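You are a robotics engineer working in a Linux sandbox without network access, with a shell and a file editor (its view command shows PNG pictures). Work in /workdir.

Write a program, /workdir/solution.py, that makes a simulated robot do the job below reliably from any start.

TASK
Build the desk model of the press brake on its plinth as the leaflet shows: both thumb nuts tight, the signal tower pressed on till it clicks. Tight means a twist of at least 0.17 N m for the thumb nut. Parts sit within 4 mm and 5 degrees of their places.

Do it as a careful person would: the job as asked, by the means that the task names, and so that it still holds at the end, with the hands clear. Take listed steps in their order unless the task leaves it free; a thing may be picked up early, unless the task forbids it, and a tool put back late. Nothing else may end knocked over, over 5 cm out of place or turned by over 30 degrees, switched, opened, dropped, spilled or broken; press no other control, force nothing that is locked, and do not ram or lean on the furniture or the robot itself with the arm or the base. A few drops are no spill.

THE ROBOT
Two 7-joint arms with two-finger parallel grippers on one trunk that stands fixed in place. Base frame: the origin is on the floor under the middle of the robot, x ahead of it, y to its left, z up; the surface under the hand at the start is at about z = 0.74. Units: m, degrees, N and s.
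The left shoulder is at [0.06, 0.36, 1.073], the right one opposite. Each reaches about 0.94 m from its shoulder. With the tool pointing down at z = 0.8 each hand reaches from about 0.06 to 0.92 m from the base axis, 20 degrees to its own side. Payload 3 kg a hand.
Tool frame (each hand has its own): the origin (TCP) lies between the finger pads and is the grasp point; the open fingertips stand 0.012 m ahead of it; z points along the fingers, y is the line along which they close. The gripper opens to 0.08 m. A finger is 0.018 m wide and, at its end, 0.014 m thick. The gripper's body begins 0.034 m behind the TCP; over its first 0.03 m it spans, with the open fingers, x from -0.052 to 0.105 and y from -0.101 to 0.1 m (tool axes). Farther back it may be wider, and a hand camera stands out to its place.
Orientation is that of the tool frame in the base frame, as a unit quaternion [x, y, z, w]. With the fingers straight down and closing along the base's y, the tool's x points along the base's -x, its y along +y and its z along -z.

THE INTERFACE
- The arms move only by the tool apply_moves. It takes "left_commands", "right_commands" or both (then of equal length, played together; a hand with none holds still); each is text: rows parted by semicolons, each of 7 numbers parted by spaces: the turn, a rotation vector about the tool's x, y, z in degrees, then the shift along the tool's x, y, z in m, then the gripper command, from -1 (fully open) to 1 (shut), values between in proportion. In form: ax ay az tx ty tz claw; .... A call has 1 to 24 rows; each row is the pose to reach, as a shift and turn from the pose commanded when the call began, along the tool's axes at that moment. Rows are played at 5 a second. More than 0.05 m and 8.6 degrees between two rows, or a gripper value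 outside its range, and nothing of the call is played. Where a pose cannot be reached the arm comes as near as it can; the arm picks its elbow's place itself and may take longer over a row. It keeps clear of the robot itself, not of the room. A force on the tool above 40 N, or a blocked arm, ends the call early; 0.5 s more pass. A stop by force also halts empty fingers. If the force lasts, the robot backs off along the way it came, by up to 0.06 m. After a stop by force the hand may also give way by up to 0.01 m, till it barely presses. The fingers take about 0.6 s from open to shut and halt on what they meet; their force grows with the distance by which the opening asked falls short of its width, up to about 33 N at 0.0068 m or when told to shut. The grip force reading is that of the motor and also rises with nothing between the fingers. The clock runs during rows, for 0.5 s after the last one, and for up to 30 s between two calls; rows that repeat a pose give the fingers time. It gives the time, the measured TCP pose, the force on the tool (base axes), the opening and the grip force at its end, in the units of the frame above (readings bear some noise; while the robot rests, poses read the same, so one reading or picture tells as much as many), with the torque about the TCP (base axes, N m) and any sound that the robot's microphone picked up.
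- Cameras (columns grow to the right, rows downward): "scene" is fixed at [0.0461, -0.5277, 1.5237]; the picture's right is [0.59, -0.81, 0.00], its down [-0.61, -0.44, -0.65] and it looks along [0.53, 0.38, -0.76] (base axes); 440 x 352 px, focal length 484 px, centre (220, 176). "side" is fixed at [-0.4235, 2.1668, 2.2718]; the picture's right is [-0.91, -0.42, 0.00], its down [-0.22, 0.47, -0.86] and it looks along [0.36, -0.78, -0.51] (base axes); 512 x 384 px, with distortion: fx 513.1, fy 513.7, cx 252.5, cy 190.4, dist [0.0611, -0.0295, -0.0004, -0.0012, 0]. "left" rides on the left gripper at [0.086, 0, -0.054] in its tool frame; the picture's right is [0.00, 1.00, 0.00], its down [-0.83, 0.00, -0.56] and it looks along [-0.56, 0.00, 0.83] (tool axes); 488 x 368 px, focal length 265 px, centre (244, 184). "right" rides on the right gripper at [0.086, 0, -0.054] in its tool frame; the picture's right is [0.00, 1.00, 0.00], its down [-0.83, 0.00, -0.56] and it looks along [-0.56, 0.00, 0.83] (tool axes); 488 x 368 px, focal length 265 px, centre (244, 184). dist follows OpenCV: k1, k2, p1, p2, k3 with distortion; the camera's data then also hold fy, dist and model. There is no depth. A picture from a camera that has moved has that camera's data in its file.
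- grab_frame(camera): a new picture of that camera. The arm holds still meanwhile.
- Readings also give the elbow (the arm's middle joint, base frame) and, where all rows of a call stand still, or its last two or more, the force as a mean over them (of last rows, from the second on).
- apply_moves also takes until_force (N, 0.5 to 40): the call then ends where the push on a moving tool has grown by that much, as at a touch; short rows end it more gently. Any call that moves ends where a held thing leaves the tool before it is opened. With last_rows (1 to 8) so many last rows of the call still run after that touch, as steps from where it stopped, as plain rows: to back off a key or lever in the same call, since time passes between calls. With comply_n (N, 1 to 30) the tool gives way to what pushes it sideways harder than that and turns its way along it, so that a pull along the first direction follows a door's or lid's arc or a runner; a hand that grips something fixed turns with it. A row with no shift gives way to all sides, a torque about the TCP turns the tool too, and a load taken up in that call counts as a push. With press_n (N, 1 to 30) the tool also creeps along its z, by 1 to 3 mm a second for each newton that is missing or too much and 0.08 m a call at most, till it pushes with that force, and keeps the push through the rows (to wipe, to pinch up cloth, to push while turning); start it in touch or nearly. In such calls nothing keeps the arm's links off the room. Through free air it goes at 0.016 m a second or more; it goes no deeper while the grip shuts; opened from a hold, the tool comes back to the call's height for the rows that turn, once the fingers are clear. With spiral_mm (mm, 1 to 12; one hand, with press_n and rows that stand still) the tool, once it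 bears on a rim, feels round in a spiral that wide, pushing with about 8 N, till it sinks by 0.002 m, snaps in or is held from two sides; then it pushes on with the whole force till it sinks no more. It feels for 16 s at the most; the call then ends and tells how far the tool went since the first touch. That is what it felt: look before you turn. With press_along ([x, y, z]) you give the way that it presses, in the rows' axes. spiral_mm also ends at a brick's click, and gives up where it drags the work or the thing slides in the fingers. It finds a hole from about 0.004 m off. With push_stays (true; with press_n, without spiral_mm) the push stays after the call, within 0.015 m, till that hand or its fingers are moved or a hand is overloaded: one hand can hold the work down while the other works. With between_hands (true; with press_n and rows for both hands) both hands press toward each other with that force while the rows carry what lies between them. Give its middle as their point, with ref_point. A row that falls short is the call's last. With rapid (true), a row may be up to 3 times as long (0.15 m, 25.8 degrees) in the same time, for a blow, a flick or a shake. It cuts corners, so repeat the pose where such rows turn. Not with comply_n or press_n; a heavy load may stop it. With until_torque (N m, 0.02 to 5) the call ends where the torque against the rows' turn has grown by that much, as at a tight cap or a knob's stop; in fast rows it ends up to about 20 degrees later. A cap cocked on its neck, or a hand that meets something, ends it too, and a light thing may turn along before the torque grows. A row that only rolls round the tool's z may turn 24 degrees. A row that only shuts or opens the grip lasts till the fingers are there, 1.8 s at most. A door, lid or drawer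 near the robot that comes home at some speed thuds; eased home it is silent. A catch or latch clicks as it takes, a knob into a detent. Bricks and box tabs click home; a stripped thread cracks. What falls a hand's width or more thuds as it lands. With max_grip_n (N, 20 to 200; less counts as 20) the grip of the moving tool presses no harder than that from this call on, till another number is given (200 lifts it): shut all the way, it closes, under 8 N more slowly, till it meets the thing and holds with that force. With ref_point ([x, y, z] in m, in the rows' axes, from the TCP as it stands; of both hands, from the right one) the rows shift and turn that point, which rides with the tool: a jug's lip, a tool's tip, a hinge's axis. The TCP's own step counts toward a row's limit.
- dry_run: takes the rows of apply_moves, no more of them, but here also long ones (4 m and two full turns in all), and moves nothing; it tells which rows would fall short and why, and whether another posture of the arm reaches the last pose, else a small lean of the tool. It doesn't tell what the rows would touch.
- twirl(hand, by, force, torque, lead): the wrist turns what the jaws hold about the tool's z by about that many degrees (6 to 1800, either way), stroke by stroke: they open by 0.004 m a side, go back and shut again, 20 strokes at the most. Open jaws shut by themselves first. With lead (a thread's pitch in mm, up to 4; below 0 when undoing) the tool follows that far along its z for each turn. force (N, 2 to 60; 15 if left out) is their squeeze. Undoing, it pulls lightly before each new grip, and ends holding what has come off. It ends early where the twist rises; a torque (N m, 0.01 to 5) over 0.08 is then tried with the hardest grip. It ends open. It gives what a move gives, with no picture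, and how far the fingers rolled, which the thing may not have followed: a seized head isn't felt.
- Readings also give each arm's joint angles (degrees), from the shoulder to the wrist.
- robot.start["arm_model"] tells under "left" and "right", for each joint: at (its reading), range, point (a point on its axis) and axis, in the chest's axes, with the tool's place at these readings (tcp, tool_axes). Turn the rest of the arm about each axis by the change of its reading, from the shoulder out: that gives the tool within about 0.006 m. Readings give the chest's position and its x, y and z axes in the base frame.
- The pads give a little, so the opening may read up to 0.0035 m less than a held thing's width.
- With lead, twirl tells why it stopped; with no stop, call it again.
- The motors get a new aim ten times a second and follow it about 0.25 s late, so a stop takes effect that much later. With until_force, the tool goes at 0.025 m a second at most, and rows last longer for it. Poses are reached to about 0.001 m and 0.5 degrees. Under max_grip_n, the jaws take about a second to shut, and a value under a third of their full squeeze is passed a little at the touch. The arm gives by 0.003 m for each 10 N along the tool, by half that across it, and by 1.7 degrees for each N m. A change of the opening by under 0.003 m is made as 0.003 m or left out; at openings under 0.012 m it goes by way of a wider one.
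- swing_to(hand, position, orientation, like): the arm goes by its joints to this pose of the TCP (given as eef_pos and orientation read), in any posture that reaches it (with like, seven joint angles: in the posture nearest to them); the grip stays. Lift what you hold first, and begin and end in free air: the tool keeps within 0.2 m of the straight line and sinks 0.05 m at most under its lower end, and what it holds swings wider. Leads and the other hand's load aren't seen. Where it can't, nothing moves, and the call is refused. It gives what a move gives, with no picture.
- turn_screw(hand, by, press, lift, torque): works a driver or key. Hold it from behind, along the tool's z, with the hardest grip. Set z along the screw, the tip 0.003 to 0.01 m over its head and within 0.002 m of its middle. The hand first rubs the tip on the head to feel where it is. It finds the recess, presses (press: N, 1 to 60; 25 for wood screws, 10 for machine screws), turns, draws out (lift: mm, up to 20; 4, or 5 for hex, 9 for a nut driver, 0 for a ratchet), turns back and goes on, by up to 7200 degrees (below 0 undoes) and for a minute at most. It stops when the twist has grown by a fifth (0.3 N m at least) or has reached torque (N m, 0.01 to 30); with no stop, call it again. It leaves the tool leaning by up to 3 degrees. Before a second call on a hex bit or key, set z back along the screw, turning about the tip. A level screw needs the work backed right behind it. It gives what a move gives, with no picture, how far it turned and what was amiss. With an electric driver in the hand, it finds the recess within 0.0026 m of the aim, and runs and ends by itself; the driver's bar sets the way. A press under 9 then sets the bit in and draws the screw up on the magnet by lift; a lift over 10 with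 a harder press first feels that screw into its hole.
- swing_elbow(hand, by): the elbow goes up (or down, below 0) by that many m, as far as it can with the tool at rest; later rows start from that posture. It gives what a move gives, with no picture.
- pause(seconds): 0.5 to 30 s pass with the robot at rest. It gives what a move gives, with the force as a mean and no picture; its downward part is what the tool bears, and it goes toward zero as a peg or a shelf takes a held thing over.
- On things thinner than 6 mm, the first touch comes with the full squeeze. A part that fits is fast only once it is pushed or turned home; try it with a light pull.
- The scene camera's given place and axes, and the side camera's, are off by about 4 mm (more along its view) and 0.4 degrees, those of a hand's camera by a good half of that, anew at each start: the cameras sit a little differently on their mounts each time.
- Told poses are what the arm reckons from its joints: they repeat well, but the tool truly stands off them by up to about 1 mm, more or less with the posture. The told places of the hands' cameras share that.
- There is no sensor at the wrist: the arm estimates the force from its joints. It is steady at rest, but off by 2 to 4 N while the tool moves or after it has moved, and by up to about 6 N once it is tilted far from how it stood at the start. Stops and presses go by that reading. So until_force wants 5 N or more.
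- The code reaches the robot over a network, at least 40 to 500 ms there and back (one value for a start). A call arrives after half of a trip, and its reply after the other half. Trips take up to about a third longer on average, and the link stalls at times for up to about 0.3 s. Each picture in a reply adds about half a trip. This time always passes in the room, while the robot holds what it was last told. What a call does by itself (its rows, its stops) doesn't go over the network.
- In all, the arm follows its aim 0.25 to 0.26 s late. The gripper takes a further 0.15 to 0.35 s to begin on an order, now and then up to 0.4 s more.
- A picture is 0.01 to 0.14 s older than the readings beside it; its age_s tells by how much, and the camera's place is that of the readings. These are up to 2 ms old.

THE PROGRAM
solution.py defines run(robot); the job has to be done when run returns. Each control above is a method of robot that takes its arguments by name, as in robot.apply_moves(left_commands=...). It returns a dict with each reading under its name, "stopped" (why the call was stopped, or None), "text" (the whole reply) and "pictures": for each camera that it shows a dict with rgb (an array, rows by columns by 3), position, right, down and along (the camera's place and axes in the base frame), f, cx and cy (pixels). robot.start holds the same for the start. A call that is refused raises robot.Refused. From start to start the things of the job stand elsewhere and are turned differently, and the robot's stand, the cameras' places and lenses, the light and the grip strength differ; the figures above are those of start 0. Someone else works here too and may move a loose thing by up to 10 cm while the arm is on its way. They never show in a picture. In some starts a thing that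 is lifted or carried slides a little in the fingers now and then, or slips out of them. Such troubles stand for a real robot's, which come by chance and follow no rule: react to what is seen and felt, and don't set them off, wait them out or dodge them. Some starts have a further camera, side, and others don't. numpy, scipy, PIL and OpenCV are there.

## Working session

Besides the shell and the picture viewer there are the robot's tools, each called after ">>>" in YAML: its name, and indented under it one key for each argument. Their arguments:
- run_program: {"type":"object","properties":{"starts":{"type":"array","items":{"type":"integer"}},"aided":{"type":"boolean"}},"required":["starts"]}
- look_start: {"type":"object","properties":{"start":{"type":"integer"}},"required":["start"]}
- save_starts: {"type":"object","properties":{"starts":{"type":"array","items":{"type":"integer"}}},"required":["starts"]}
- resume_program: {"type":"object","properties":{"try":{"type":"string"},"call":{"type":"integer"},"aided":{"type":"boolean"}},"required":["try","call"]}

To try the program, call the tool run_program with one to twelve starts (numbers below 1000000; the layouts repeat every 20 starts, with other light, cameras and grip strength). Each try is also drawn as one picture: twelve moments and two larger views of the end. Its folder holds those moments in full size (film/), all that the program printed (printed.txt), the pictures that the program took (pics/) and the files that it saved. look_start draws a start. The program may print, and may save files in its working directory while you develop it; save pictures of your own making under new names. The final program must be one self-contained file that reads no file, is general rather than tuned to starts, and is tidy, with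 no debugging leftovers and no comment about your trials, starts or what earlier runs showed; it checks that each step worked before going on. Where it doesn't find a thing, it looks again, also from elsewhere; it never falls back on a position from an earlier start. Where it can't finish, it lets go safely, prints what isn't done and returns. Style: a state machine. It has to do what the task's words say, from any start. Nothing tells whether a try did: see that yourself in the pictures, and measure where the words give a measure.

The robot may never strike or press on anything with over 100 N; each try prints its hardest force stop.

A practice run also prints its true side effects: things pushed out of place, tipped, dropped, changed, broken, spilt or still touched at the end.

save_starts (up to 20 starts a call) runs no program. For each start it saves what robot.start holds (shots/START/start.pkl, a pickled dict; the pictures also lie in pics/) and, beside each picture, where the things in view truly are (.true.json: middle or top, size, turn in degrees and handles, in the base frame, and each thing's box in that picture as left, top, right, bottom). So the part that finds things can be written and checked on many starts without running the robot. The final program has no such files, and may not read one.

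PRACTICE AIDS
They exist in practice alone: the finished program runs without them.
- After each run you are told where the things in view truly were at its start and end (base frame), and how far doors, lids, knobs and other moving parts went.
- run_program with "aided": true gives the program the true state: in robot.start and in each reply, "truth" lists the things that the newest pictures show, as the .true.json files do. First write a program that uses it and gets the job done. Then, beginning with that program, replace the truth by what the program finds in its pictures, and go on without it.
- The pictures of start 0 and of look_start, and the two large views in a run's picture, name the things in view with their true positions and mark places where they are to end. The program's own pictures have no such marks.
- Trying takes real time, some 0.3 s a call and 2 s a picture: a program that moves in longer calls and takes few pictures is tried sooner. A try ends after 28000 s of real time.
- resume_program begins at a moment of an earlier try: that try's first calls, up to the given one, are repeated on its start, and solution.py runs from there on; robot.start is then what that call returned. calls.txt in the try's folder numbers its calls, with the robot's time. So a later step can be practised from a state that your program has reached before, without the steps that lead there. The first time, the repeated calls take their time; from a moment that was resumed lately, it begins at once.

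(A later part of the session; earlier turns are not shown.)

```bash
cd /workdir && ls && wc -l src/*.py dev/hooks.py && cat src/a_geom.py src/b_models.py
```

```text
build.py
dev
log.txt
pics
runs
shots
solution.py
src
start0
tools
view
  179 src/a_geom.py
  149 src/b_models.py
  270 src/c_vision.py
  118 src/d_arm.py
   80 src/e_bench.py
  193 src/f_plan.py
  282 src/g_job.py
   83 dev/hooks.py
 1354 total
"""Builds the desk model of the press brake, step by step as its leaflet shows."""

import itertools
from collections import Counter
from dataclasses import dataclass
from enum import Enum, auto

import cv2
import numpy as np
from scipy.optimize import least_squares
from scipy.spatial import cKDTree
from scipy.spatial.transform import Rotation

MM = 0.001
UP = np.array([0.0, 0.0, 1.0])


# ---------------------------------------------------------------- poses (4 x 4 matrices)

def pose(position=(0, 0, 0), rotation=None):
    result = np.eye(4)
    result[:3, 3] = position
    if rotation is not None:
        result[:3, :3] = rotation
    return result


def shift(x=0.0, y=0.0, z=0.0):
    return pose((x, y, z))


def turn(axis, degrees):
    c, s = np.cos(np.radians(degrees)), np.sin(np.radians(degrees))
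    i, j = {"x": (1, 2), "y": (2, 0), "z": (0, 1)}[axis]
    result = np.eye(4)
    result[i, i], result[i, j], result[j, i], result[j, j] = c, -s, s, c
    return result


def inverse(frame):
    return pose(-frame[:3, :3].T @ frame[:3, 3], frame[:3, :3].T)


def apply(frame, points):
    return np.asarray(points) @ frame[:3, :3].T + frame[:3, 3]


def nudge(vector):
    """The pose for a shift (m) and a rotation vector (rad)."""
    return pose(vector[:3], Rotation.from_rotvec(vector[3:6]).as_matrix())


def offset(frame):
    """The shift and the rotation vector of a pose."""
    return np.r_[frame[:3, 3], Rotation.from_matrix(frame[:3, :3]).as_rotvec()]


def gap(first, second):
    """Distance (m) and angle (degrees) between two poses."""
    change = offset(inverse(first) @ second)
    return np.linalg.norm(change[:3]), np.degrees(np.linalg.norm(change[3:]))


def heading(frame):
    return np.degrees(np.arctan2(frame[1, 0] - frame[0, 1], frame[0, 0] + frame[1, 1]))


def lean(frame):
    return np.degrees(np.arccos(np.clip(frame[2, 2], -1, 1)))


def wrap(degrees, period=360.0):
    return (degrees + period / 2) % period - period / 2


def unit(vectors):
    return vectors / np.maximum(np.linalg.norm(vectors, axis=-1, keepdims=True), 1e-12)


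# ---------------------------------------------------------------- shapes

class Prism:
    """Outlines (mm; inner ones are holes) drawn out along one axis from low to high."""

    def __init__(self, axis, low, high, *outlines, colour=None):
        self.order = {"x": [1, 2, 0], "y": [0, 2, 1], "z": [0, 1, 2]}[axis]
        self.low, self.high, self.colour = low * MM, high * MM, colour
        self.loops = [np.array(outline, float) * MM for outline in outlines]
        self.starts = np.vstack(self.loops)
        self.sides = np.vstack([np.roll(loop, -1, 0) - loop for loop in self.loops])
        self.before = np.vstack([loop - np.roll(loop, 1, 0) for loop in self.loops])
        self.corners = np.vstack([self.lift(self.starts, self.low), self.lift(self.starts, self.high)])

    def lift(self, flat, height):
        points = np.empty((len(flat), 3))
        points[:, self.order[:2]] = flat
        points[:, self.order[2]] = height
        return points

    def encloses(self, flat):
        rel = flat[:, None] - self.starts
        spans = (rel[..., 1] < 0) != (rel[..., 1] < self.sides[:, 1])
        left = (rel[..., 0] * self.sides[:, 1] - rel[..., 1] * self.sides[:, 0]) * self.sides[:, 1] < 0
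        return (spans & left).sum(1) % 2 == 1

    def hides(self, points, eye):
        """Which of the lines from the points to the eye pass through the prism."""
        rays = eye - points
        rays = np.where(np.abs(rays) < 1e-9, 1e-9, rays)
        near, far = (self.corners.min(0) - points) / rays, (self.corners.max(0) - points) / rays
        enter = np.maximum(np.minimum(near, far).max(1), 0.002)
        leave = np.minimum(np.maximum(near, far).min(1), 1.0)
        hidden = leave - enter > 1e-4
        if hidden.any():
            first = (points + rays * (enter + 2e-5)[:, None])[hidden][:, self.order[:2]]
            run = (rays * (leave - enter - 4e-5)[:, None])[hidden][:, self.order[:2]][:, None]
            rel = self.starts - first[:, None]
            cross = run[..., 0] * self.sides[:, 1] - run[..., 1] * self.sides[:, 0] + 1e-18
            on_ray = (rel[..., 0] * self.sides[:, 1] - rel[..., 1] * self.sides[:, 0]) / cross
            on_side = (rel[..., 0] * run[..., 1] - rel[..., 1] * run[..., 0]) / cross
            crosses = ((on_ray > 0) & (on_ray < 1) & (on_side >= 0) & (on_side <= 1)).any(1)
            hidden[hidden] = crosses | self.encloses(first)
        return hidden

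    def rim(self, spacing):
        """Middles and spans of short pieces of the outlines."""
        counts = np.maximum(1, np.round(np.linalg.norm(self.sides, axis=1) / spacing)).astype(int)
        side = np.repeat(np.arange(len(counts)), counts)
        number = np.arange(len(side)) - np.repeat(np.cumsum(counts) - counts, counts)
        spans = self.sides[side] / counts[side, None]
        return self.starts[side] + spans * (number[:, None] + 0.5), spans

    def layers(self, spacing):
        """Middles and thickness of thin slices along the axis."""
        count = max(1, round((self.high - self.low) / spacing))
        thickness = (self.high - self.low) / count
        return self.low + (np.arange(count) + 0.5) * thickness, thickness

    def edges(self, eye, spacing):
        """Middles and spans of pieces of the creases and of the outline as the eye sees it."""
        flat, spans = self.rim(spacing)
        sight = eye[self.order[:2]] - self.starts
        facing = [s[:, 0] * sight[:, 1] - s[:, 1] * sight[:, 0] for s in (self.sides, self.before)]
        sharp = (unit(self.sides) * unit(self.before)).sum(1) < 0.8
        uprights = self.starts[sharp | (facing[0] * facing[1] < 0)]
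        heights, thickness = self.layers(spacing)
        points = [self.lift(flat, self.low), self.lift(flat, self.high)] + [self.lift(uprights, h) for h in heights]
        spans = [self.lift(spans, 0)] * 2 + [self.lift(uprights * 0, thickness)] * len(heights)
        return np.vstack(points), np.vstack(spans)

    def faces(self, spacing):
        """Middles of patches of the surface, and their normals, as long as the patches are large."""
        flat, spans = self.rim(spacing)
        heights, thickness = self.layers(spacing)
        least, size = self.starts.min(0), np.ptp(self.starts, axis=0)
        counts = np.maximum(1, np.round(size / spacing)).astype(int)
        grid = least + (np.indices(counts).reshape(2, -1).T + 0.5) * size / counts
        grid = grid[self.encloses(grid)]
        points = [self.lift(grid, self.low), self.lift(grid, self.high)] + [self.lift(flat, h) for h in heights]
        normals = [self.lift(grid * 0, np.prod(size / counts))] * 2
        normals += [self.lift(spans[:, ::-1] * [thickness, -thickness], 0)] * len(heights)
        return np.vstack(points), np.vstack(normals)


def rectangle(x0, x1, y0, y1):
    return [(x0, y0), (x1, y0), (x1, y1), (x0, y1)]


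def circle(radius, x=0.0, y=0.0):
    angles = np.arange(24) * np.pi / 12
    return np.c_[x + 1.005 * radius * np.cos(angles), y + 1.005 * radius * np.sin(angles)]


def mirrored(half):
    return half + [(-x, y) for x, y in reversed(half)]


def block(x0, x1, y0, y1, z0, z1, colour=None):
    return Prism("z", z0, z1, rectangle(x0, x1, y0, y1), colour=colour)
# ---------------------------------------------------------------- the kit (sizes in mm)

TABLE_Z = 0.74


class Kind:
    """One sort of thing. Its z is up when it is in place, and the fingers close along its y.

    symmetry: the turn about z after which it looks the same (0: any turn)
    grips: x and z of each grasp point and the width between the fingers there, the best one first
    travel: how far above its place it may first touch the model
    bypass: where, from its place, it comes down to get past a neighbour
    """

    def __init__(self, name, prisms, symmetry=360, grips=(), travel=15, bypass=None):
        self.name, self.prisms, self.symmetry = name, prisms, symmetry
        self.grips, self.travel = np.array(grips) * MM, travel * MM
        self.bypass = np.array(bypass or (0, 0, travel)) * MM
        self.corners = np.vstack([prism.corners for prism in prisms])
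        self.middle = (self.corners.min(0) + self.corners.max(0)) / 2
        self.size = np.linalg.norm(np.ptp(self.corners, axis=0))
        spacing = max(6 * MM, self.size / 40)
        self.cloud = np.vstack([self.corners] + [prism.edges(np.ones(3), spacing)[0] for prism in prisms]
                               + [prism.faces(2 * spacing)[0] for prism in prisms])

    def alike(self, frame):
        """The poses in which it looks the same as in this one."""
        return [frame @ turn("z", degrees) for degrees in range(0, 360, self.symmetry or 15)]

    def on_table(self, frame):
        return shift(z=TABLE_Z - apply(frame, self.corners)[:, 2].min()) @ frame


def plate(outline, colour):
    return Prism("y", -1.5, 1.5, outline, colour=colour)


def drum(radius, low, high, colour, bore=0.0, x=0.0):
    return Prism("z", low, high, *[circle(r, x) for r in (radius, bore) if r], colour=colour)


def tab(half):
    return [(half - 2, -15), (half, -12), (half, 0)]


def notch(depth):
    return [(57, 0), (60, 6), (60, depth), (64, depth), (64, 6), (67, 0), (74, 0)]


def slot(x, y, half_x=2.2, half_y=2.2):
    return rectangle(x - half_x, x + half_x, y - half_y, y + half_y)


PLINTH = Kind("plinth", [Prism(
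    "z", -18, 0, rectangle(-106, 106, -60, 60), slot(16, -32, half_x=40.7), slot(16, 10, half_x=20.7),
    slot(-46, 16, half_y=30.7), slot(78, 16, half_y=30.7), circle(5.6, -90, -40), circle(5.6, -90, 36),
    colour="light")])
PLATE_RACK = Kind("rack of plates", [block(-86, 86, -80, 117, -18, -1, "light")])
FRAME_RACK = Kind("rack of frames", [block(-120, 60, -62, 62, -18, -1, "light")])
LEAFLET = Kind("leaflet", [Prism("x", -210, 210, [(0, 0), (148, 257), (175, 0)], colour="light")])

GAUGE = Kind("back gauge", [
    plate(mirrored(tab(19.7) + [(25.9, 0), (25.9, 30.3), (43.9, 30.3), (43.9, 48)]), "grey"),
    block(-36, -28, -14.4, -1.5, 42.8, 47.4, "yellow"), block(28, 36, -14.4, -1.5, 42.8, 47.4, "yellow")],
    grips=[(0, 36, 3), (0, 44, 3), (14, 44, 3), (-14, 44, 3)])
BED = Kind("bed", [
    plate(mirrored(tab(39.7) + [(69.9, 0), (69.9, 44), (52.2, 44), (50.3, 41), (50.3, 36)]), "grey")],
    symmetry=180, grips=[(0, 27, 3), (0, 33, 3), (35, 32, 3), (-35, 32, 3), (61, 39, 3), (-61, 39, 3)])
DIE = Kind("die", [
    Prism("x", -50, 50, mirrored([(1.85, 8), (1.85, 1.5), (2.85, 0), (7, 0), (7, 16), (3.5, 16), (0.01, 12)]),
          colour="grey")], symmetry=180, grips=[(0, 14.5, 14), (25, 14.5, 14), (-25, 14.5, 14)], travel=16)
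FRAME = Kind("side frame", [
    plate([(-22, -15), (34, -15), (36, -12), (36, 0), (46, 0), (46, 120), (37.2, 120), (36, 117), (36, 104),
           (32, 104), (32, 117), (30.8, 120), (-38.8, 120), (-40, 117), (-40, 98), (-44, 98), (-44, 117),
           (-45.2, 120), (-52, 120), (-52, 80), (4, 80), (10, 74), (10, 36), (4, 30), (-39, 30), (-39, 0),
           (-24, 0), (-24, -12)], "teal"),
    drum(2.9, 120, 130, "grey")], grips=[(17, 107, 3), (17, 114, 3), (-17, 107, 3), (-22, 114, 3)], bypass=(3, 0, 44))
TIE_BAR = Kind("tie bar", [plate(mirrored(notch(22) + [(74, 37.3)]), "grey")],
               symmetry=180, grips=[(0, 31, 3), (35, 33, 3), (-35, 33, 3)], travel=38)
RAM = Kind("ram", [
    plate(mirrored(notch(28) + [(74, 49.8), (53, 49.8), (51.5, 45), (30.5, 45), (29, 49.8)]), "red"),
    plate(rectangle(-46, 46, -14, 0), "grey")],
    symmetry=180, grips=[(0, 38, 3), (0, 45, 3), (35, 41, 3), (-35, 41, 3)], travel=50)
HOUSING = Kind("drive housing", [
    block(-14.7, 14.7, -10.1, 3.5, 0.4, 40.5, "teal"), block(-13, 13, -10.4, -10.1, 2, 38.5, "cream"),
    Prism("x", -10, 10, [(3.5, 35.5), (7.5, 35.5), (7.5, 23.7), (10.4, 23.7), (10.4, 38.2), (3.5, 38.2)],
          colour="teal")], grips=[(0, 35, 20.7)], travel=17, bypass=(0, -2, 42))
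COVER = Kind("top cover", [
    Prism("z", 0, 3, rectangle(-74, 74, -24, 24), circle(3.6, -62), circle(3.6, 62), colour="dark"),
    block(-23.5, 23.5, -16.9, 16.9, 3, 19.5, "dark"), drum(2.8, 19.5, 29, "grey")],
    symmetry=180, grips=[(0, 18, 34)], travel=10)
NUT = Kind("thumb nut", [drum(7, 0, 6, "yellow"), drum(11.8, 6, 13.5, "yellow", bore=3.1)],
           symmetry=0, grips=[(0, 15, 24)], travel=7)
TOWER = Kind("signal tower", [
    drum(6.8, 0, 9.5, "dark"), drum(6.8, 9.5, 16.6, "green"), drum(6.8, 16.6, 24, "yellow"), drum(6.8, 24, 31, "red")],
    symmetry=0, grips=[(0, 22, 14)], travel=10)
POST = Kind("fence post", [drum(5, -15, 0, "red"), drum(6.8, 0, 77.6, "red"), drum(3, 77.6, 91, "red")],
            symmetry=0, grips=[(0, 92, 6)])
PANEL = Kind("fence panel", [
    Prism("y", -1.5, 1.5, rectangle(-30, 30, 0, 76), rectangle(-26, 26, 4, 36.5), rectangle(-26, 26, 39.5, 72),
          colour="dark"),
    drum(8, 66.5, 76, "dark", bore=3.5, x=-38), drum(8, 66.5, 76, "dark", bore=3.5, x=38)],
    symmetry=180, grips=[(19, 80, 3), (-19, 80, 3)], travel=79)


class Thing:
    """A thing and where it is believed to be (None: not known).

    seat: its place in the plinth's frame; bearers: the things that it is set on
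    rack, berth: the rack that it comes in and its place there
    """

    def __init__(self, kind, seat=None, bearers=(), rack=None, berth=None):
        self.kind, self.seat, self.bearers, self.rack, self.berth = kind, seat, list(bearers), rack, berth
        self.pose = None
        self.fitted = False

    @property
    def middle(self):
        return apply(self.pose, self.kind.middle)

    @property
    def cloud(self):
        return apply(self.pose, self.kind.cloud)


def place(x, y, z, degrees=0):
    return shift(x * MM, y * MM, z * MM) @ turn("z", degrees)


def make_kit():
    """The plinth, the two racks, the leaflet, and the parts of each of the leaflet's steps."""
    plinth, plates, frames = Thing(PLINTH, seat=np.eye(4)), Thing(PLATE_RACK), Thing(FRAME_RACK)
    gauge = Thing(GAUGE, place(16, 10, 0), [plinth], plates, place(0, -50, 0))
    bed = Thing(BED, place(16, -32, 0), [plinth], plates, place(0, 0, 0))
    die = Thing(DIE, place(16, -32, 28), [bed])
    sides = [Thing(FRAME, place(x, 10, 0, 90), [plinth], frames, place(berth, -6, 0, 90))
             for x, berth in ((-46, -96), (78, -46))]
    ram = Thing(RAM, place(16, -32, 70), sides, plates, place(0, 100, -1))
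    tie_bar = Thing(TIE_BAR, place(16, 44, 82), sides, plates, place(0, 50, -15))
    housings = [Thing(HOUSING, place(x, -37.6, 79.5), [ram]) for x in (-25, 57)]
    cover = Thing(COVER, place(16, 10, 120), sides)
    nuts = [Thing(NUT, place(x, 10, 123), [cover] + sides) for x in (-46, 78)]
    tower = Thing(TOWER, place(16, 10, 139.5), [cover])
    posts = [Thing(POST, place(-90, y, 0), [plinth], frames, place(42, berth, 0))
             for y, berth in ((36, -32), (-40, 32))]
    panel = Thing(PANEL, place(-90, -2, 12, 90), posts, frames, place(0, 0, -15, 90))
    steps = [[gauge, bed], [die], sides, [ram, tie_bar], housings, [cover], nuts, [*posts, tower], [panel]]
    return plinth, [plates, frames], Thing(LEAFLET), steps
```

```bash
cd /workdir && cat src/c_vision.py
```

```text
# ---------------------------------------------------------------- seeing

def fingers(opening, margin=0.0):
    """The two fingers in the tool's frame."""
    outline = np.array([(0, 12), (14, 12), (14, -6), (26, -27), (26, -40), (10, -40), (10, -6), (0, -6)], float)
    outline += margin * np.array([(-1, 1), (1, 1), (1, 1), (1, 1), (1, -1), (-1, -1), (-1, -1), (-1, -1)])
    return [Prism("x", -10 - margin, 10 + margin, (outline + (opening / 2 / MM, 0)) * (side, 1)) for side in (1, -1)]


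def colour_masks(image):
    """Sorts the pixels by colour, with the table's wood as the standard for cast and brightness."""
    logs = np.log(cv2.GaussianBlur(image, (0, 0), 0.8) + 3)
    shades = np.dstack([logs[..., 0] - logs[..., 1], logs[..., 1] - logs[..., 2], logs[..., 1]])
    brown = (np.abs(shades[..., 0] - 0.25) < 0.15) & (np.abs(shades[..., 1] - 0.33) < 0.17)
    standard = np.median(shades[brown], 0) if brown.any() else (0.2, 0.3, 4.5)
    red, yellow, light = np.moveaxis(shades - standard, 2, 0)
    grey = (np.abs(red + 0.22) < 0.1) & (np.abs(yellow + 0.31) < 0.12)
    return {"wood": (np.abs(red) < 0.07) & (np.abs(yellow) < 0.12),
            "grey": grey, "light": grey & (light > -0.6), "dark": grey & (light < -0.4),
            "teal": (red < -0.36) & (yellow < -0.2), "green": (red < -0.3) & (yellow > -0.2),
            "red": red > 0.38, "yellow": (yellow > 0.25) & (np.abs(red) < 0.38),
            "cream": (np.abs(red + 0.17) < 0.1) & (np.abs(yellow + 0.15) < 0.1)}


class View:
    """A picture from a hand's camera."""

    def __init__(self, picture, arm):
        self.arm, self.focal = arm, picture["f"]
        self.centre = np.array([picture["cx"], picture["cy"]]) - 0.5
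        axes = np.array([picture["right"], picture["down"], picture["along"]]).T
        self.told_camera = pose(picture["position"], Rotation.from_matrix(axes).as_matrix())
        self.told_tool = arm.told
        self.fingers = fingers(arm.read("opening"), margin=1.0)
        self.image = cv2.GaussianBlur(picture["rgb"].astype(np.float32), (0, 0), 0.6)
        self.colours = colour_masks(self.image)

    @property
    def camera(self):
        return pose(self.arm.bias) @ self.told_camera @ self.arm.mount

    def project(self, points):
        local = apply(inverse(self.camera), points)
        return self.centre + self.focal * local[..., :2] / np.maximum(local[..., 2:], 0.01)

    def shows(self, points, world):
        """Which of the points are in the picture, hidden neither by a thing nor by the fingers."""
        seen = (np.abs(self.project(points) - self.centre) < self.centre - 3).all(1)
        for frame, prisms in self.solids(world):
            local, eye = apply(inverse(frame), points), apply(inverse(frame), self.camera[:3, 3])
            for prism in prisms:
                seen[seen] = ~prism.hides(local[seen], eye)
        return seen

    def solids(self, world):
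        hand = pose(self.arm.bias) @ self.told_tool, self.fingers
        return [hand] + [(thing.pose, thing.kind.prisms) for thing in world if thing.pose is not None]

    def uncovered(self, world):
        """The pixels that show neither a known thing nor a finger."""
        mask = np.ones(self.image.shape[:2], np.uint8)
        for frame, prisms in self.solids(world):
            for prism in prisms:
                corners = self.project(apply(frame, prism.corners)).round().astype(np.int32)
                cv2.fillConvexPoly(mask, cv2.convexHull(corners), 0)
        return cv2.erode(mask, np.ones((5, 5), np.uint8)) > 0


class Outline:
    """The edges of some things that one view should show, and the edges that it does show near them."""

    def __init__(self, things, view, world):
        points, spans = [], []
        for thing in things:
            eye = apply(inverse(thing.pose), view.camera[:3, 3])
            for prism in thing.kind.prisms:
                middles, pieces = prism.edges(eye, 5 * np.linalg.norm(eye - thing.kind.middle) / view.focal)
                points.append(apply(thing.pose, middles))
                spans.append(pieces @ thing.pose[:3, :3].T)
        points, spans = np.vstack(points), np.vstack(spans)
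        seen = view.shows(points, world)
        self.view, self.points, self.pixels = view, points[seen], view.project(points[seen])
        self.along = (view.project(self.points + 0.1 * spans[seen]) - self.pixels) * 10
        self.across = unit(self.along)[:, ::-1] * (1, -1)
        self.weights = np.minimum(np.linalg.norm(self.along, axis=1) / 5, 2.5)

    def slopes(self, pivot):
        """By how many pixels each edge moves for a shift or turn of the things along the pivot's axes."""
        moved = [apply(pivot @ nudge(step) @ inverse(pivot), self.points) for step in np.eye(6) * 1e-5]
        return ((self.view.project(np.array(moved)) - self.pixels) * self.across).sum(2).T / 1e-5

    def crossings(self, reach):
        """Distances (px) and strengths (0 to 1) of the picture's edges on a line across each piece."""
        steps = np.arange(-reach - 1, reach + 1.1, 0.5)
        line = self.pixels[:, None] + steps[:, None] * self.across[:, None]
        profile = sum(cv2.remap(self.view.image, (line + part * self.along[:, None]).astype(np.float32), None,
                                cv2.INTER_CUBIC, borderMode=cv2.BORDER_REPLICATE) for part in (-0.3, 0, 0.3)) / 3
        slope = np.linalg.norm(profile[:, 2:] - profile[:, :-2], axis=2)
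        before, here, after = slope[:, :-2], slope[:, 1:-1], slope[:, 2:]
        peak = (here > before) & (here >= after)
        contrast = peak * (here / (profile[:, 2:-2].mean(2) + 40)) ** 2
        between = 0.25 * (after - before) / np.where(peak, 2 * here - before - after + 1e-6, np.inf)
        return steps[2:-2] + between, contrast / (contrast + 0.05 ** 2)

    def nearest(self, reach):
        """For each piece, the distance and strength of the likeliest edge in the picture."""
        distances, strengths = self.crossings(np.ceil(reach))
        strengths = strengths * np.exp(-2 * (distances / reach) ** 2)
        best = np.arange(len(strengths)), strengths.argmax(1)
        return distances[best], strengths[best]

    def scores(self, moves):
        """How much of the outline lies on the picture's edges after each of the moves (px, pieces by trials)."""
        reach = int(np.clip(np.abs(moves).max() + 1, 2, 60))
        strengths = self.crossings(reach)[1]
        ramp = np.exp(np.arange(strengths.shape[1]) / max(1.6, 0.5 * moves.std()))
        spread = np.maximum(np.maximum.accumulate(strengths * ramp, 1) / ramp,
                            (np.maximum.accumulate(strengths[:, ::-1] * ramp, 1) / ramp)[:, ::-1])
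        columns = np.clip(2 * (moves + reach) + 0.5, 0, 4 * reach).astype(int)
        return self.weights @ np.take_along_axis(spread, columns, 1)


def outlines(things, views, world):
    return [outline for outline in (Outline(things, view, world) for view in views) if len(outline.points)]


def slack(x=0.0, y=0.0, z=0.0, roll=0.0, pitch=0.0, yaw=0.0):
    """How far a thing may be from where it is believed to be, in mm and degrees along its own axes."""
    return np.r_[x * MM, y * MM, z * MM, np.radians([roll, pitch, yaw])]


def least_change(slopes, distances, weights, spread, so_far):
    """One least-squares step toward the picture's edges, drawn back to where the unknowns began."""
    scaled = slopes * spread
    normal = scaled.T @ (scaled * weights[:, None]) + np.eye(len(spread))
    return spread * np.linalg.solve(normal, scaled.T @ (weights * distances) - so_far / np.maximum(spread, 1e-9))


def align(things, views, world, bounds):
    """Moves the things as one body, within the bounds, till their edges lie on those in the pictures."""
    origin = things[0].pose

    def move(step):
        change = things[0].pose @ nudge(step) @ inverse(things[0].pose)
        for thing in things:
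            thing.pose = change @ thing.pose

    trials = np.vstack([np.zeros(6), np.random.default_rng(0).uniform(-1, 1, (1500, 6))])
    for scale in (1.0, 0.35, 0.12):
        seen = outlines(things, views, world)
        if not seen:
            return
        steps = trials * bounds * scale
        scores = sum(line.scores(line.slopes(things[0].pose) @ steps.T) for line in seen)
        strayed = (((offset(inverse(origin) @ things[0].pose) + steps) / np.maximum(bounds, 1e-3)) ** 2).sum(1)
        move(steps[np.argmax(scores * (1 - 0.01 * strayed))])
    for reach in (2.0, 1.5, 1.5):
        seen = outlines(things, views, world)
        if not seen:
            return
        distances, strengths = np.hstack([line.nearest(reach) for line in seen])
        move(least_change(np.vstack([line.slopes(things[0].pose) for line in seen]), distances,
                          strengths * np.concatenate([line.weights for line in seen]),
                          bounds / 2, offset(inverse(origin) @ things[0].pose)))


def edge_match(things, views, world):
    """The share of the things' edges that the pictures bear out."""
    seen = outlines(things, views, world)
    return sum(line.weights @ line.nearest(2.0)[1] for line in seen) / (sum(line.weights.sum() for line in seen) + 1)


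def colour_match(things, views, world):
    """The share of the things' surface that has the right colour in the pictures."""
    right, total = 0.0, 5.0
    for view, thing in itertools.product(views, things):
        for prism in thing.kind.prisms:
            points, normals = prism.faces(max(2 * MM, thing.kind.size / 40))
            points, normals = apply(thing.pose, points), normals @ thing.pose[:3, :3].T
            seen = view.shows(points, world)
            rays = points[seen] - view.camera[:3, 3]
            areas = np.abs((rays * normals[seen]).sum(1)) / np.linalg.norm(rays, axis=1) ** 3 * view.focal ** 2
            columns, rows = view.project(points[seen]).round().astype(int).T
            right += areas @ view.colours[prism.colour][rows, columns]
            total += areas.sum()
    return right / total


def calibrate(arms, plinth, views, world):
    """Finds how each camera sits on its hand, and each arm's bias, from views of the plinth from all round."""
    first, sightings = plinth.pose, []
    for view in views:
        plinth.pose = first
        align([plinth], [view], world, slack(8, 8, 6, yaw=1))
        align([plinth], [view], world, slack(1, 1, 2, 1, 1, 0.5))
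        if edge_match([plinth], [view], world) > 0.55:
            line = Outline([plinth], view, world)
            distances, strengths = line.nearest(1.5)
            sightings.append((view, apply(inverse(plinth.pose), line.points),
                              line.pixels + line.across * distances[:, None],
                              line.across * np.sqrt(strengths * line.weights)[:, None]))
    spread = np.concatenate([slack(9, 9, yaw=3)] + [np.r_[slack(2, 2, 3, 0.3, 0.3, 0.3), [0.5 * MM] * 3]] * len(arms))

    def misfits(scaled):
        values = scaled * spread
        plinth.pose = first @ nudge(values)
        for arm, own in zip(arms, values[6:].reshape(-1, 9)):
            arm.mount, arm.bias = nudge(own), own[6:]
        return np.concatenate([scaled] + [((view.project(apply(plinth.pose, points)) - pixels) * across).sum(1)
                                          for view, points, pixels, across in sightings])

    misfits(least_squares(misfits, np.zeros(len(spread))).x)
    return all(sum(view.arm is arm for view, *_ in sightings) >= 3 for arm in arms)


class Chart:
    """What a set of views shows of the table, apart from the things that are known, as a map from above."""

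    CELL, CORNER, SHAPE = 0.003, np.array([0.2, -0.81]), (300, 540)

    def __init__(self, views, world):
        self.views = [(view, view.uncovered(world)) for view in views]
        self.places = self.CORNER + self.CELL * np.dstack(np.indices(self.SHAPE))
        self.layers = {}

    def layer(self, colour, height):
        """For each cell, the share of the views that show the colour at that height above it."""
        level = round(height / 0.006)
        if (colour, level) not in self.layers:
            votes = np.zeros((*self.SHAPE, 2), np.float32)
            for view, uncovered in self.views:
                plane = (inverse(view.camera) @ shift(*self.CORNER, TABLE_Z + level * 0.006))[:3, [1, 0, 3]]
                lens = np.array([[view.focal, 0, view.centre[0]], [0, view.focal, view.centre[1]], [0, 0, 1]])
                votes += cv2.warpPerspective(np.dstack([view.colours[colour] & uncovered, uncovered]).astype(np.float32),
                                             lens @ plane * (self.CELL, self.CELL, 1), self.SHAPE[::-1],
                                             flags=cv2.INTER_LINEAR | cv2.WARP_INVERSE_MAP)
            self.layers[colour, level] = votes[..., 0] / (votes[..., 1] + 0.2)
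        return self.layers[colour, level]

    def presence(self, points, colours):
        """For each cell taken as the origin, the share of the points that are seen in their colours."""
        return sum(np.roll(self.layer(colour, point[2]), -np.round(point[:2] / self.CELL).astype(int), (0, 1))
                   for point, colour in zip(points, colours)) / len(points)

    def guesses(self, things, yaws, count):
        """The likeliest moves on the table for a group of things that stands at the base's origin."""
        patches = [(point - TABLE_Z * UP, prism.colour, np.linalg.norm(normal))
                   for thing in things for prism in thing.kind.prisms
                   for middle, normal in zip(*prism.faces(max(2 * MM, thing.kind.size / 40)))
                   if (point := apply(thing.pose, middle))[2] < TABLE_Z + 0.09]
        points, colours, areas = map(np.array, zip(*patches))
        some = np.random.default_rng(0).choice(len(points), 70, p=areas / areas.sum())
        low, high = points.min(0) / MM - 9, points.max(0) / MM + 9
        border = block(low[0], high[0], low[1], high[1], 0, 1)
        around = border.lift(border.rim((high - low)[:2].sum() * MM / 14)[0], 0)
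        scores = np.array([self.presence(apply(turn("z", yaw), points[some]), colours[some])
                           * (0.2 + self.presence(apply(turn("z", yaw), around), ["wood"] * len(around)))
                           for yaw in yaws])
        best = scores.max(0)
        for _ in range(count):
            cell = np.unravel_index(best.argmax(), self.SHAPE)
            if best[cell] > 0.05:
                yield shift(*self.places[cell]) @ turn("z", yaws[scores[:, cell[0], cell[1]].argmax()])
            best[np.linalg.norm(self.places - self.places[cell], axis=2) < 0.025] = 0

    def table(self):
        """The least and the greatest x and y of the table's top."""
        wood = cv2.morphologyEx(np.uint8(self.layer("wood", 0) > 0.5), cv2.MORPH_OPEN, np.ones((9, 9), np.uint8))
        rows, columns = np.flatnonzero(wood.sum(1) > 40), np.flatnonzero(wood.sum(0) > 30)
        return self.places[rows[0], columns[0]], self.places[rows[-1], columns[-1]]
```

```bash
cd /workdir && cat src/d_arm.py src/e_bench.py
```

```text
# ---------------------------------------------------------------- the arms

DOWN = turn("y", 180)
LENS = pose((0.086, 0, -0.054)) @ turn("y", -34.2) @ turn("z", 90)
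FULL_OPENING = 0.08


def tool(position, yaw=0.0, pitch=0.0):
    """Fingers down, the camera toward the robot at yaw 0; pitch swings the fingers away from the camera."""
    return pose(position) @ turn("z", yaw) @ turn("y", -pitch) @ DOWN


def looking(target, distance, yaw, pitch):
    """The tool pose whose camera has the target a little above the middle of its picture."""
    result = tool((0, 0, 0), yaw, pitch)
    return pose(target - apply(result @ LENS, [0, -0.12 * distance, distance])) @ result


class Arm:
    """One arm. Its poses are true ones: what the joints tell, put right by the bias that the camera found."""

    def __init__(self, robot, side):
        self.robot, self.side = robot, side
        self.sign = 1 if side == "left" else -1
        self.shoulder = np.add(robot.start["chest position"], robot.start["arm_model"][side]["point"][0])
        self.reply = robot.start
        self.bias = np.zeros(3)
        self.mount = np.eye(4)
        self.commanded = self.told
        self.asked_opening = FULL_OPENING
        self.rest = tool((0.34, 0.35 * self.sign, 1.08))

    def read(self, name):
        return self.reply[f"{self.side}_{name}"]

    @property
    def told(self):
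        return pose(self.read("eef_pos"), Rotation.from_quat(self.read("orientation")).as_matrix())

    @property
    def pose(self):
        return pose(self.bias) @ self.told

    @property
    def aim(self):
        return pose(self.bias) @ self.commanded

    def wrist(self, target):
        """The middle of the wrist, and the direction from there to the tool's axis."""
        knuckle = apply(target, [0, 0, -0.207])
        outward = knuckle - self.shoulder
        outward = unit(outward - (outward @ target[:3, 2]) * target[:3, 2])
        return knuckle - 0.088 * outward, outward

    def strain(self, target):
        """How near a pose is to the end of the arm's length or of its last joint's turn: 1 is at the end."""
        wrist, outward = self.wrist(target)
        roll = np.degrees(np.arctan2(-outward @ target[:3, 1], -outward @ target[:3, 0]))
        stretch = np.linalg.norm(wrist - self.shoulder)
        straight = unit(wrist - self.shoulder) @ target[:3, 2]
        return max((stretch - 0.61) / 0.1, (abs(wrap(roll + 45 * self.sign)) - 110) / 45, (straight - 0.6) / 0.3, 0)

    def twist(self, target):
        """The tool's yaw, counted the way round that the last joint can go."""
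        x, y = target[:2, 3] - self.shoulder[:2]
        middle = np.degrees(np.arctan2(y, x)) - 45 * self.sign
        return middle + wrap(heading(target @ DOWN) - middle)

    def path(self, start, goal, step, degrees=7.5):
        """Evenly spaced poses along a straight line, without the start."""
        ends = []
        for end in (start, goal):
            twist = self.twist(end)
            ends.append(np.r_[offset(end @ DOWN @ turn("z", -twist)), np.radians(twist)])
        change = ends[1] - ends[0]
        count = max(np.linalg.norm(change[:3]) / step, np.degrees(np.linalg.norm(change[3:])) / degrees, 1)
        between = np.linspace(ends[0], ends[1], int(np.ceil(count)) + 1)[1:]
        return [nudge(values) @ turn("z", np.degrees(values[6])) @ DOWN for values in between]

    def rows(self, poses):
        claw = 1 - 2 * self.asked_opening / FULL_OPENING
        changes = [offset(inverse(self.aim) @ target) for target in poses]
        text = "; ".join(" ".join(f"{value:.5f}" for value in (*np.degrees(change[3:]), *change[:3], claw))
                         for change in changes)
        return {f"{self.side}_commands": text}

    def go(self, *goals, step=0.04, hold=0, **options):
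        """Moves through the goals. Tells whether the tool went all the way."""
        poses = [self.aim]
        for goal in goals:
            poses += self.path(poses[-1], goal, step)
        poses = poses[1:] + poses[-1:] * hold
        return all(self.play(poses[first:first + 24], **options) for first in range(0, len(poses), 24))

    def play(self, poses, **options):
        self.reply = self.robot.apply_moves(**self.rows(poses), **options)
        self.commanded = pose(-self.bias) @ poses[-1]
        distance, angle = gap(self.commanded, self.told)
        arrived = not self.reply["stopped"] and distance < 4 * MM and angle < 3
        weight = 0.25 if arrived and "press_n" not in options else 1.0
        self.commanded = self.commanded @ nudge(weight * offset(inverse(self.commanded) @ self.told))
        return arrived

    def set_opening(self, opening):
        self.asked_opening = min(opening, FULL_OPENING)
        self.go(hold=2)

    def holds(self, width):
        return max(1.2 * MM, width - 3.6 * MM) < self.read("opening") < width + 1.5 * MM

    def twirl(self, **options):
        self.reply = self.robot.twirl(hand=self.side, **options)
        self.commanded = self.told
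        self.asked_opening = self.read("opening")

    def look(self):
        picture = self.robot.grab_frame(camera=self.side)["pictures"][self.side]
        return View(picture, self)
# ---------------------------------------------------------------- what stands on the table

LEAST_MATCH = 0.22


class Bench:
    """Everything on the table, as far as the cameras have found it."""

    def __init__(self):
        self.plinth, self.racks, self.leaflet, self.steps = make_kit()
        self.parts = [part for step in self.steps for part in step]
        self.things = [self.plinth, *self.racks, self.leaflet, *self.parts]
        self.table = None

    @property
    def model(self):
        return self.group(self.plinth)

    def group(self, thing):
        """The thing and the parts that stand in it."""
        return [thing] + [part for part in self.parts if (self.plinth if part.fitted else part.rack) is thing]

    def obstacles(self, *without):
        return np.vstack([np.zeros((0, 3))]
                         + [thing.cloud for thing in self.things if thing.pose is not None and thing not in without])

    def put(self, thing, frame):
        thing.pose = frame
        for part in self.group(thing)[1:]:
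            part.pose = None if frame is None else frame @ (part.seat if part.fitted else part.berth)

    def match(self, things, views):
        """How well the views bear the things out where they are believed to be, from 0 to 1."""
        return edge_match(things, views, self.things) * colour_match(things, views, self.things)

    def search(self, thing, views):
        """Looks for the thing all over the table. Tells whether it was found."""
        kind, group = thing.kind, self.group(thing)
        self.put(thing, None)
        chart = Chart(views, self.things)
        standing = kind.on_table(np.eye(4))
        self.put(thing, standing)
        yaws = range(-120, -59, 4) if kind is LEAFLET else range(0, kind.symmetry or 1, 8)
        doubt = {PLINTH: 180, HOUSING: 45}.get(kind, 360)
        length, width, _ = np.ptp(kind.corners, axis=0) / MM
        best, found = LEAST_MATCH, None
        for guess, yaw in itertools.product(chart.guesses(group, yaws, 3), range(0, 360, doubt)):
            self.put(thing, guess @ turn("z", yaw) @ standing)
            align(group, views, self.things, slack(4 + length / 9, 4 + width / 9, yaw=min(25, 1.5 / kind.size)))
            score = self.match(group, views)
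            if score > best:
                best, found = score, thing.pose
        self.put(thing, found)
        return found is not None

    def recognise(self, thing, views):
        """Looks for the thing near where it is believed to be. Tells whether it was found."""
        before, group = thing.pose, self.group(thing)
        align(group, views, self.things, slack(12, 12, yaw=10 * bool(thing.kind.symmetry)))
        if self.match(group, views) > 0.35:
            return True
        self.put(thing, before)
        return False

    def check_hold(self, part, views):
        """Finds how the part sits between the fingers, in case it has slid."""
        gripped = part.pose
        turns = bool(part.kind.symmetry)
        align([part], views, self.things, slack(0.6, 0.6, 0.4, 0.4, 0.4, 0.5 * turns))
        steady, score = part.pose, self.match([part], views)
        part.pose = raised(gripped, -4 * MM)
        align([part], views, self.things, slack(4, 0.6 if turns else 4, 8, 0.4, 0.4, 0.5 * turns))
        if self.match([part], views) < score * 1.08:
            part.pose = steady

    def seated(self, part, views):
        """Tells whether the views show the part in its place on the model."""
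        align([part], views, self.things, slack(2, 2, 2, 1.5, 1.5, 1.5 * bool(part.kind.symmetry)))
        distance, angle = gap(self.plinth.pose @ part.seat, part.pose)
        return self.match([part], views) > LEAST_MATCH and distance < 3 * MM and angle < 4
```

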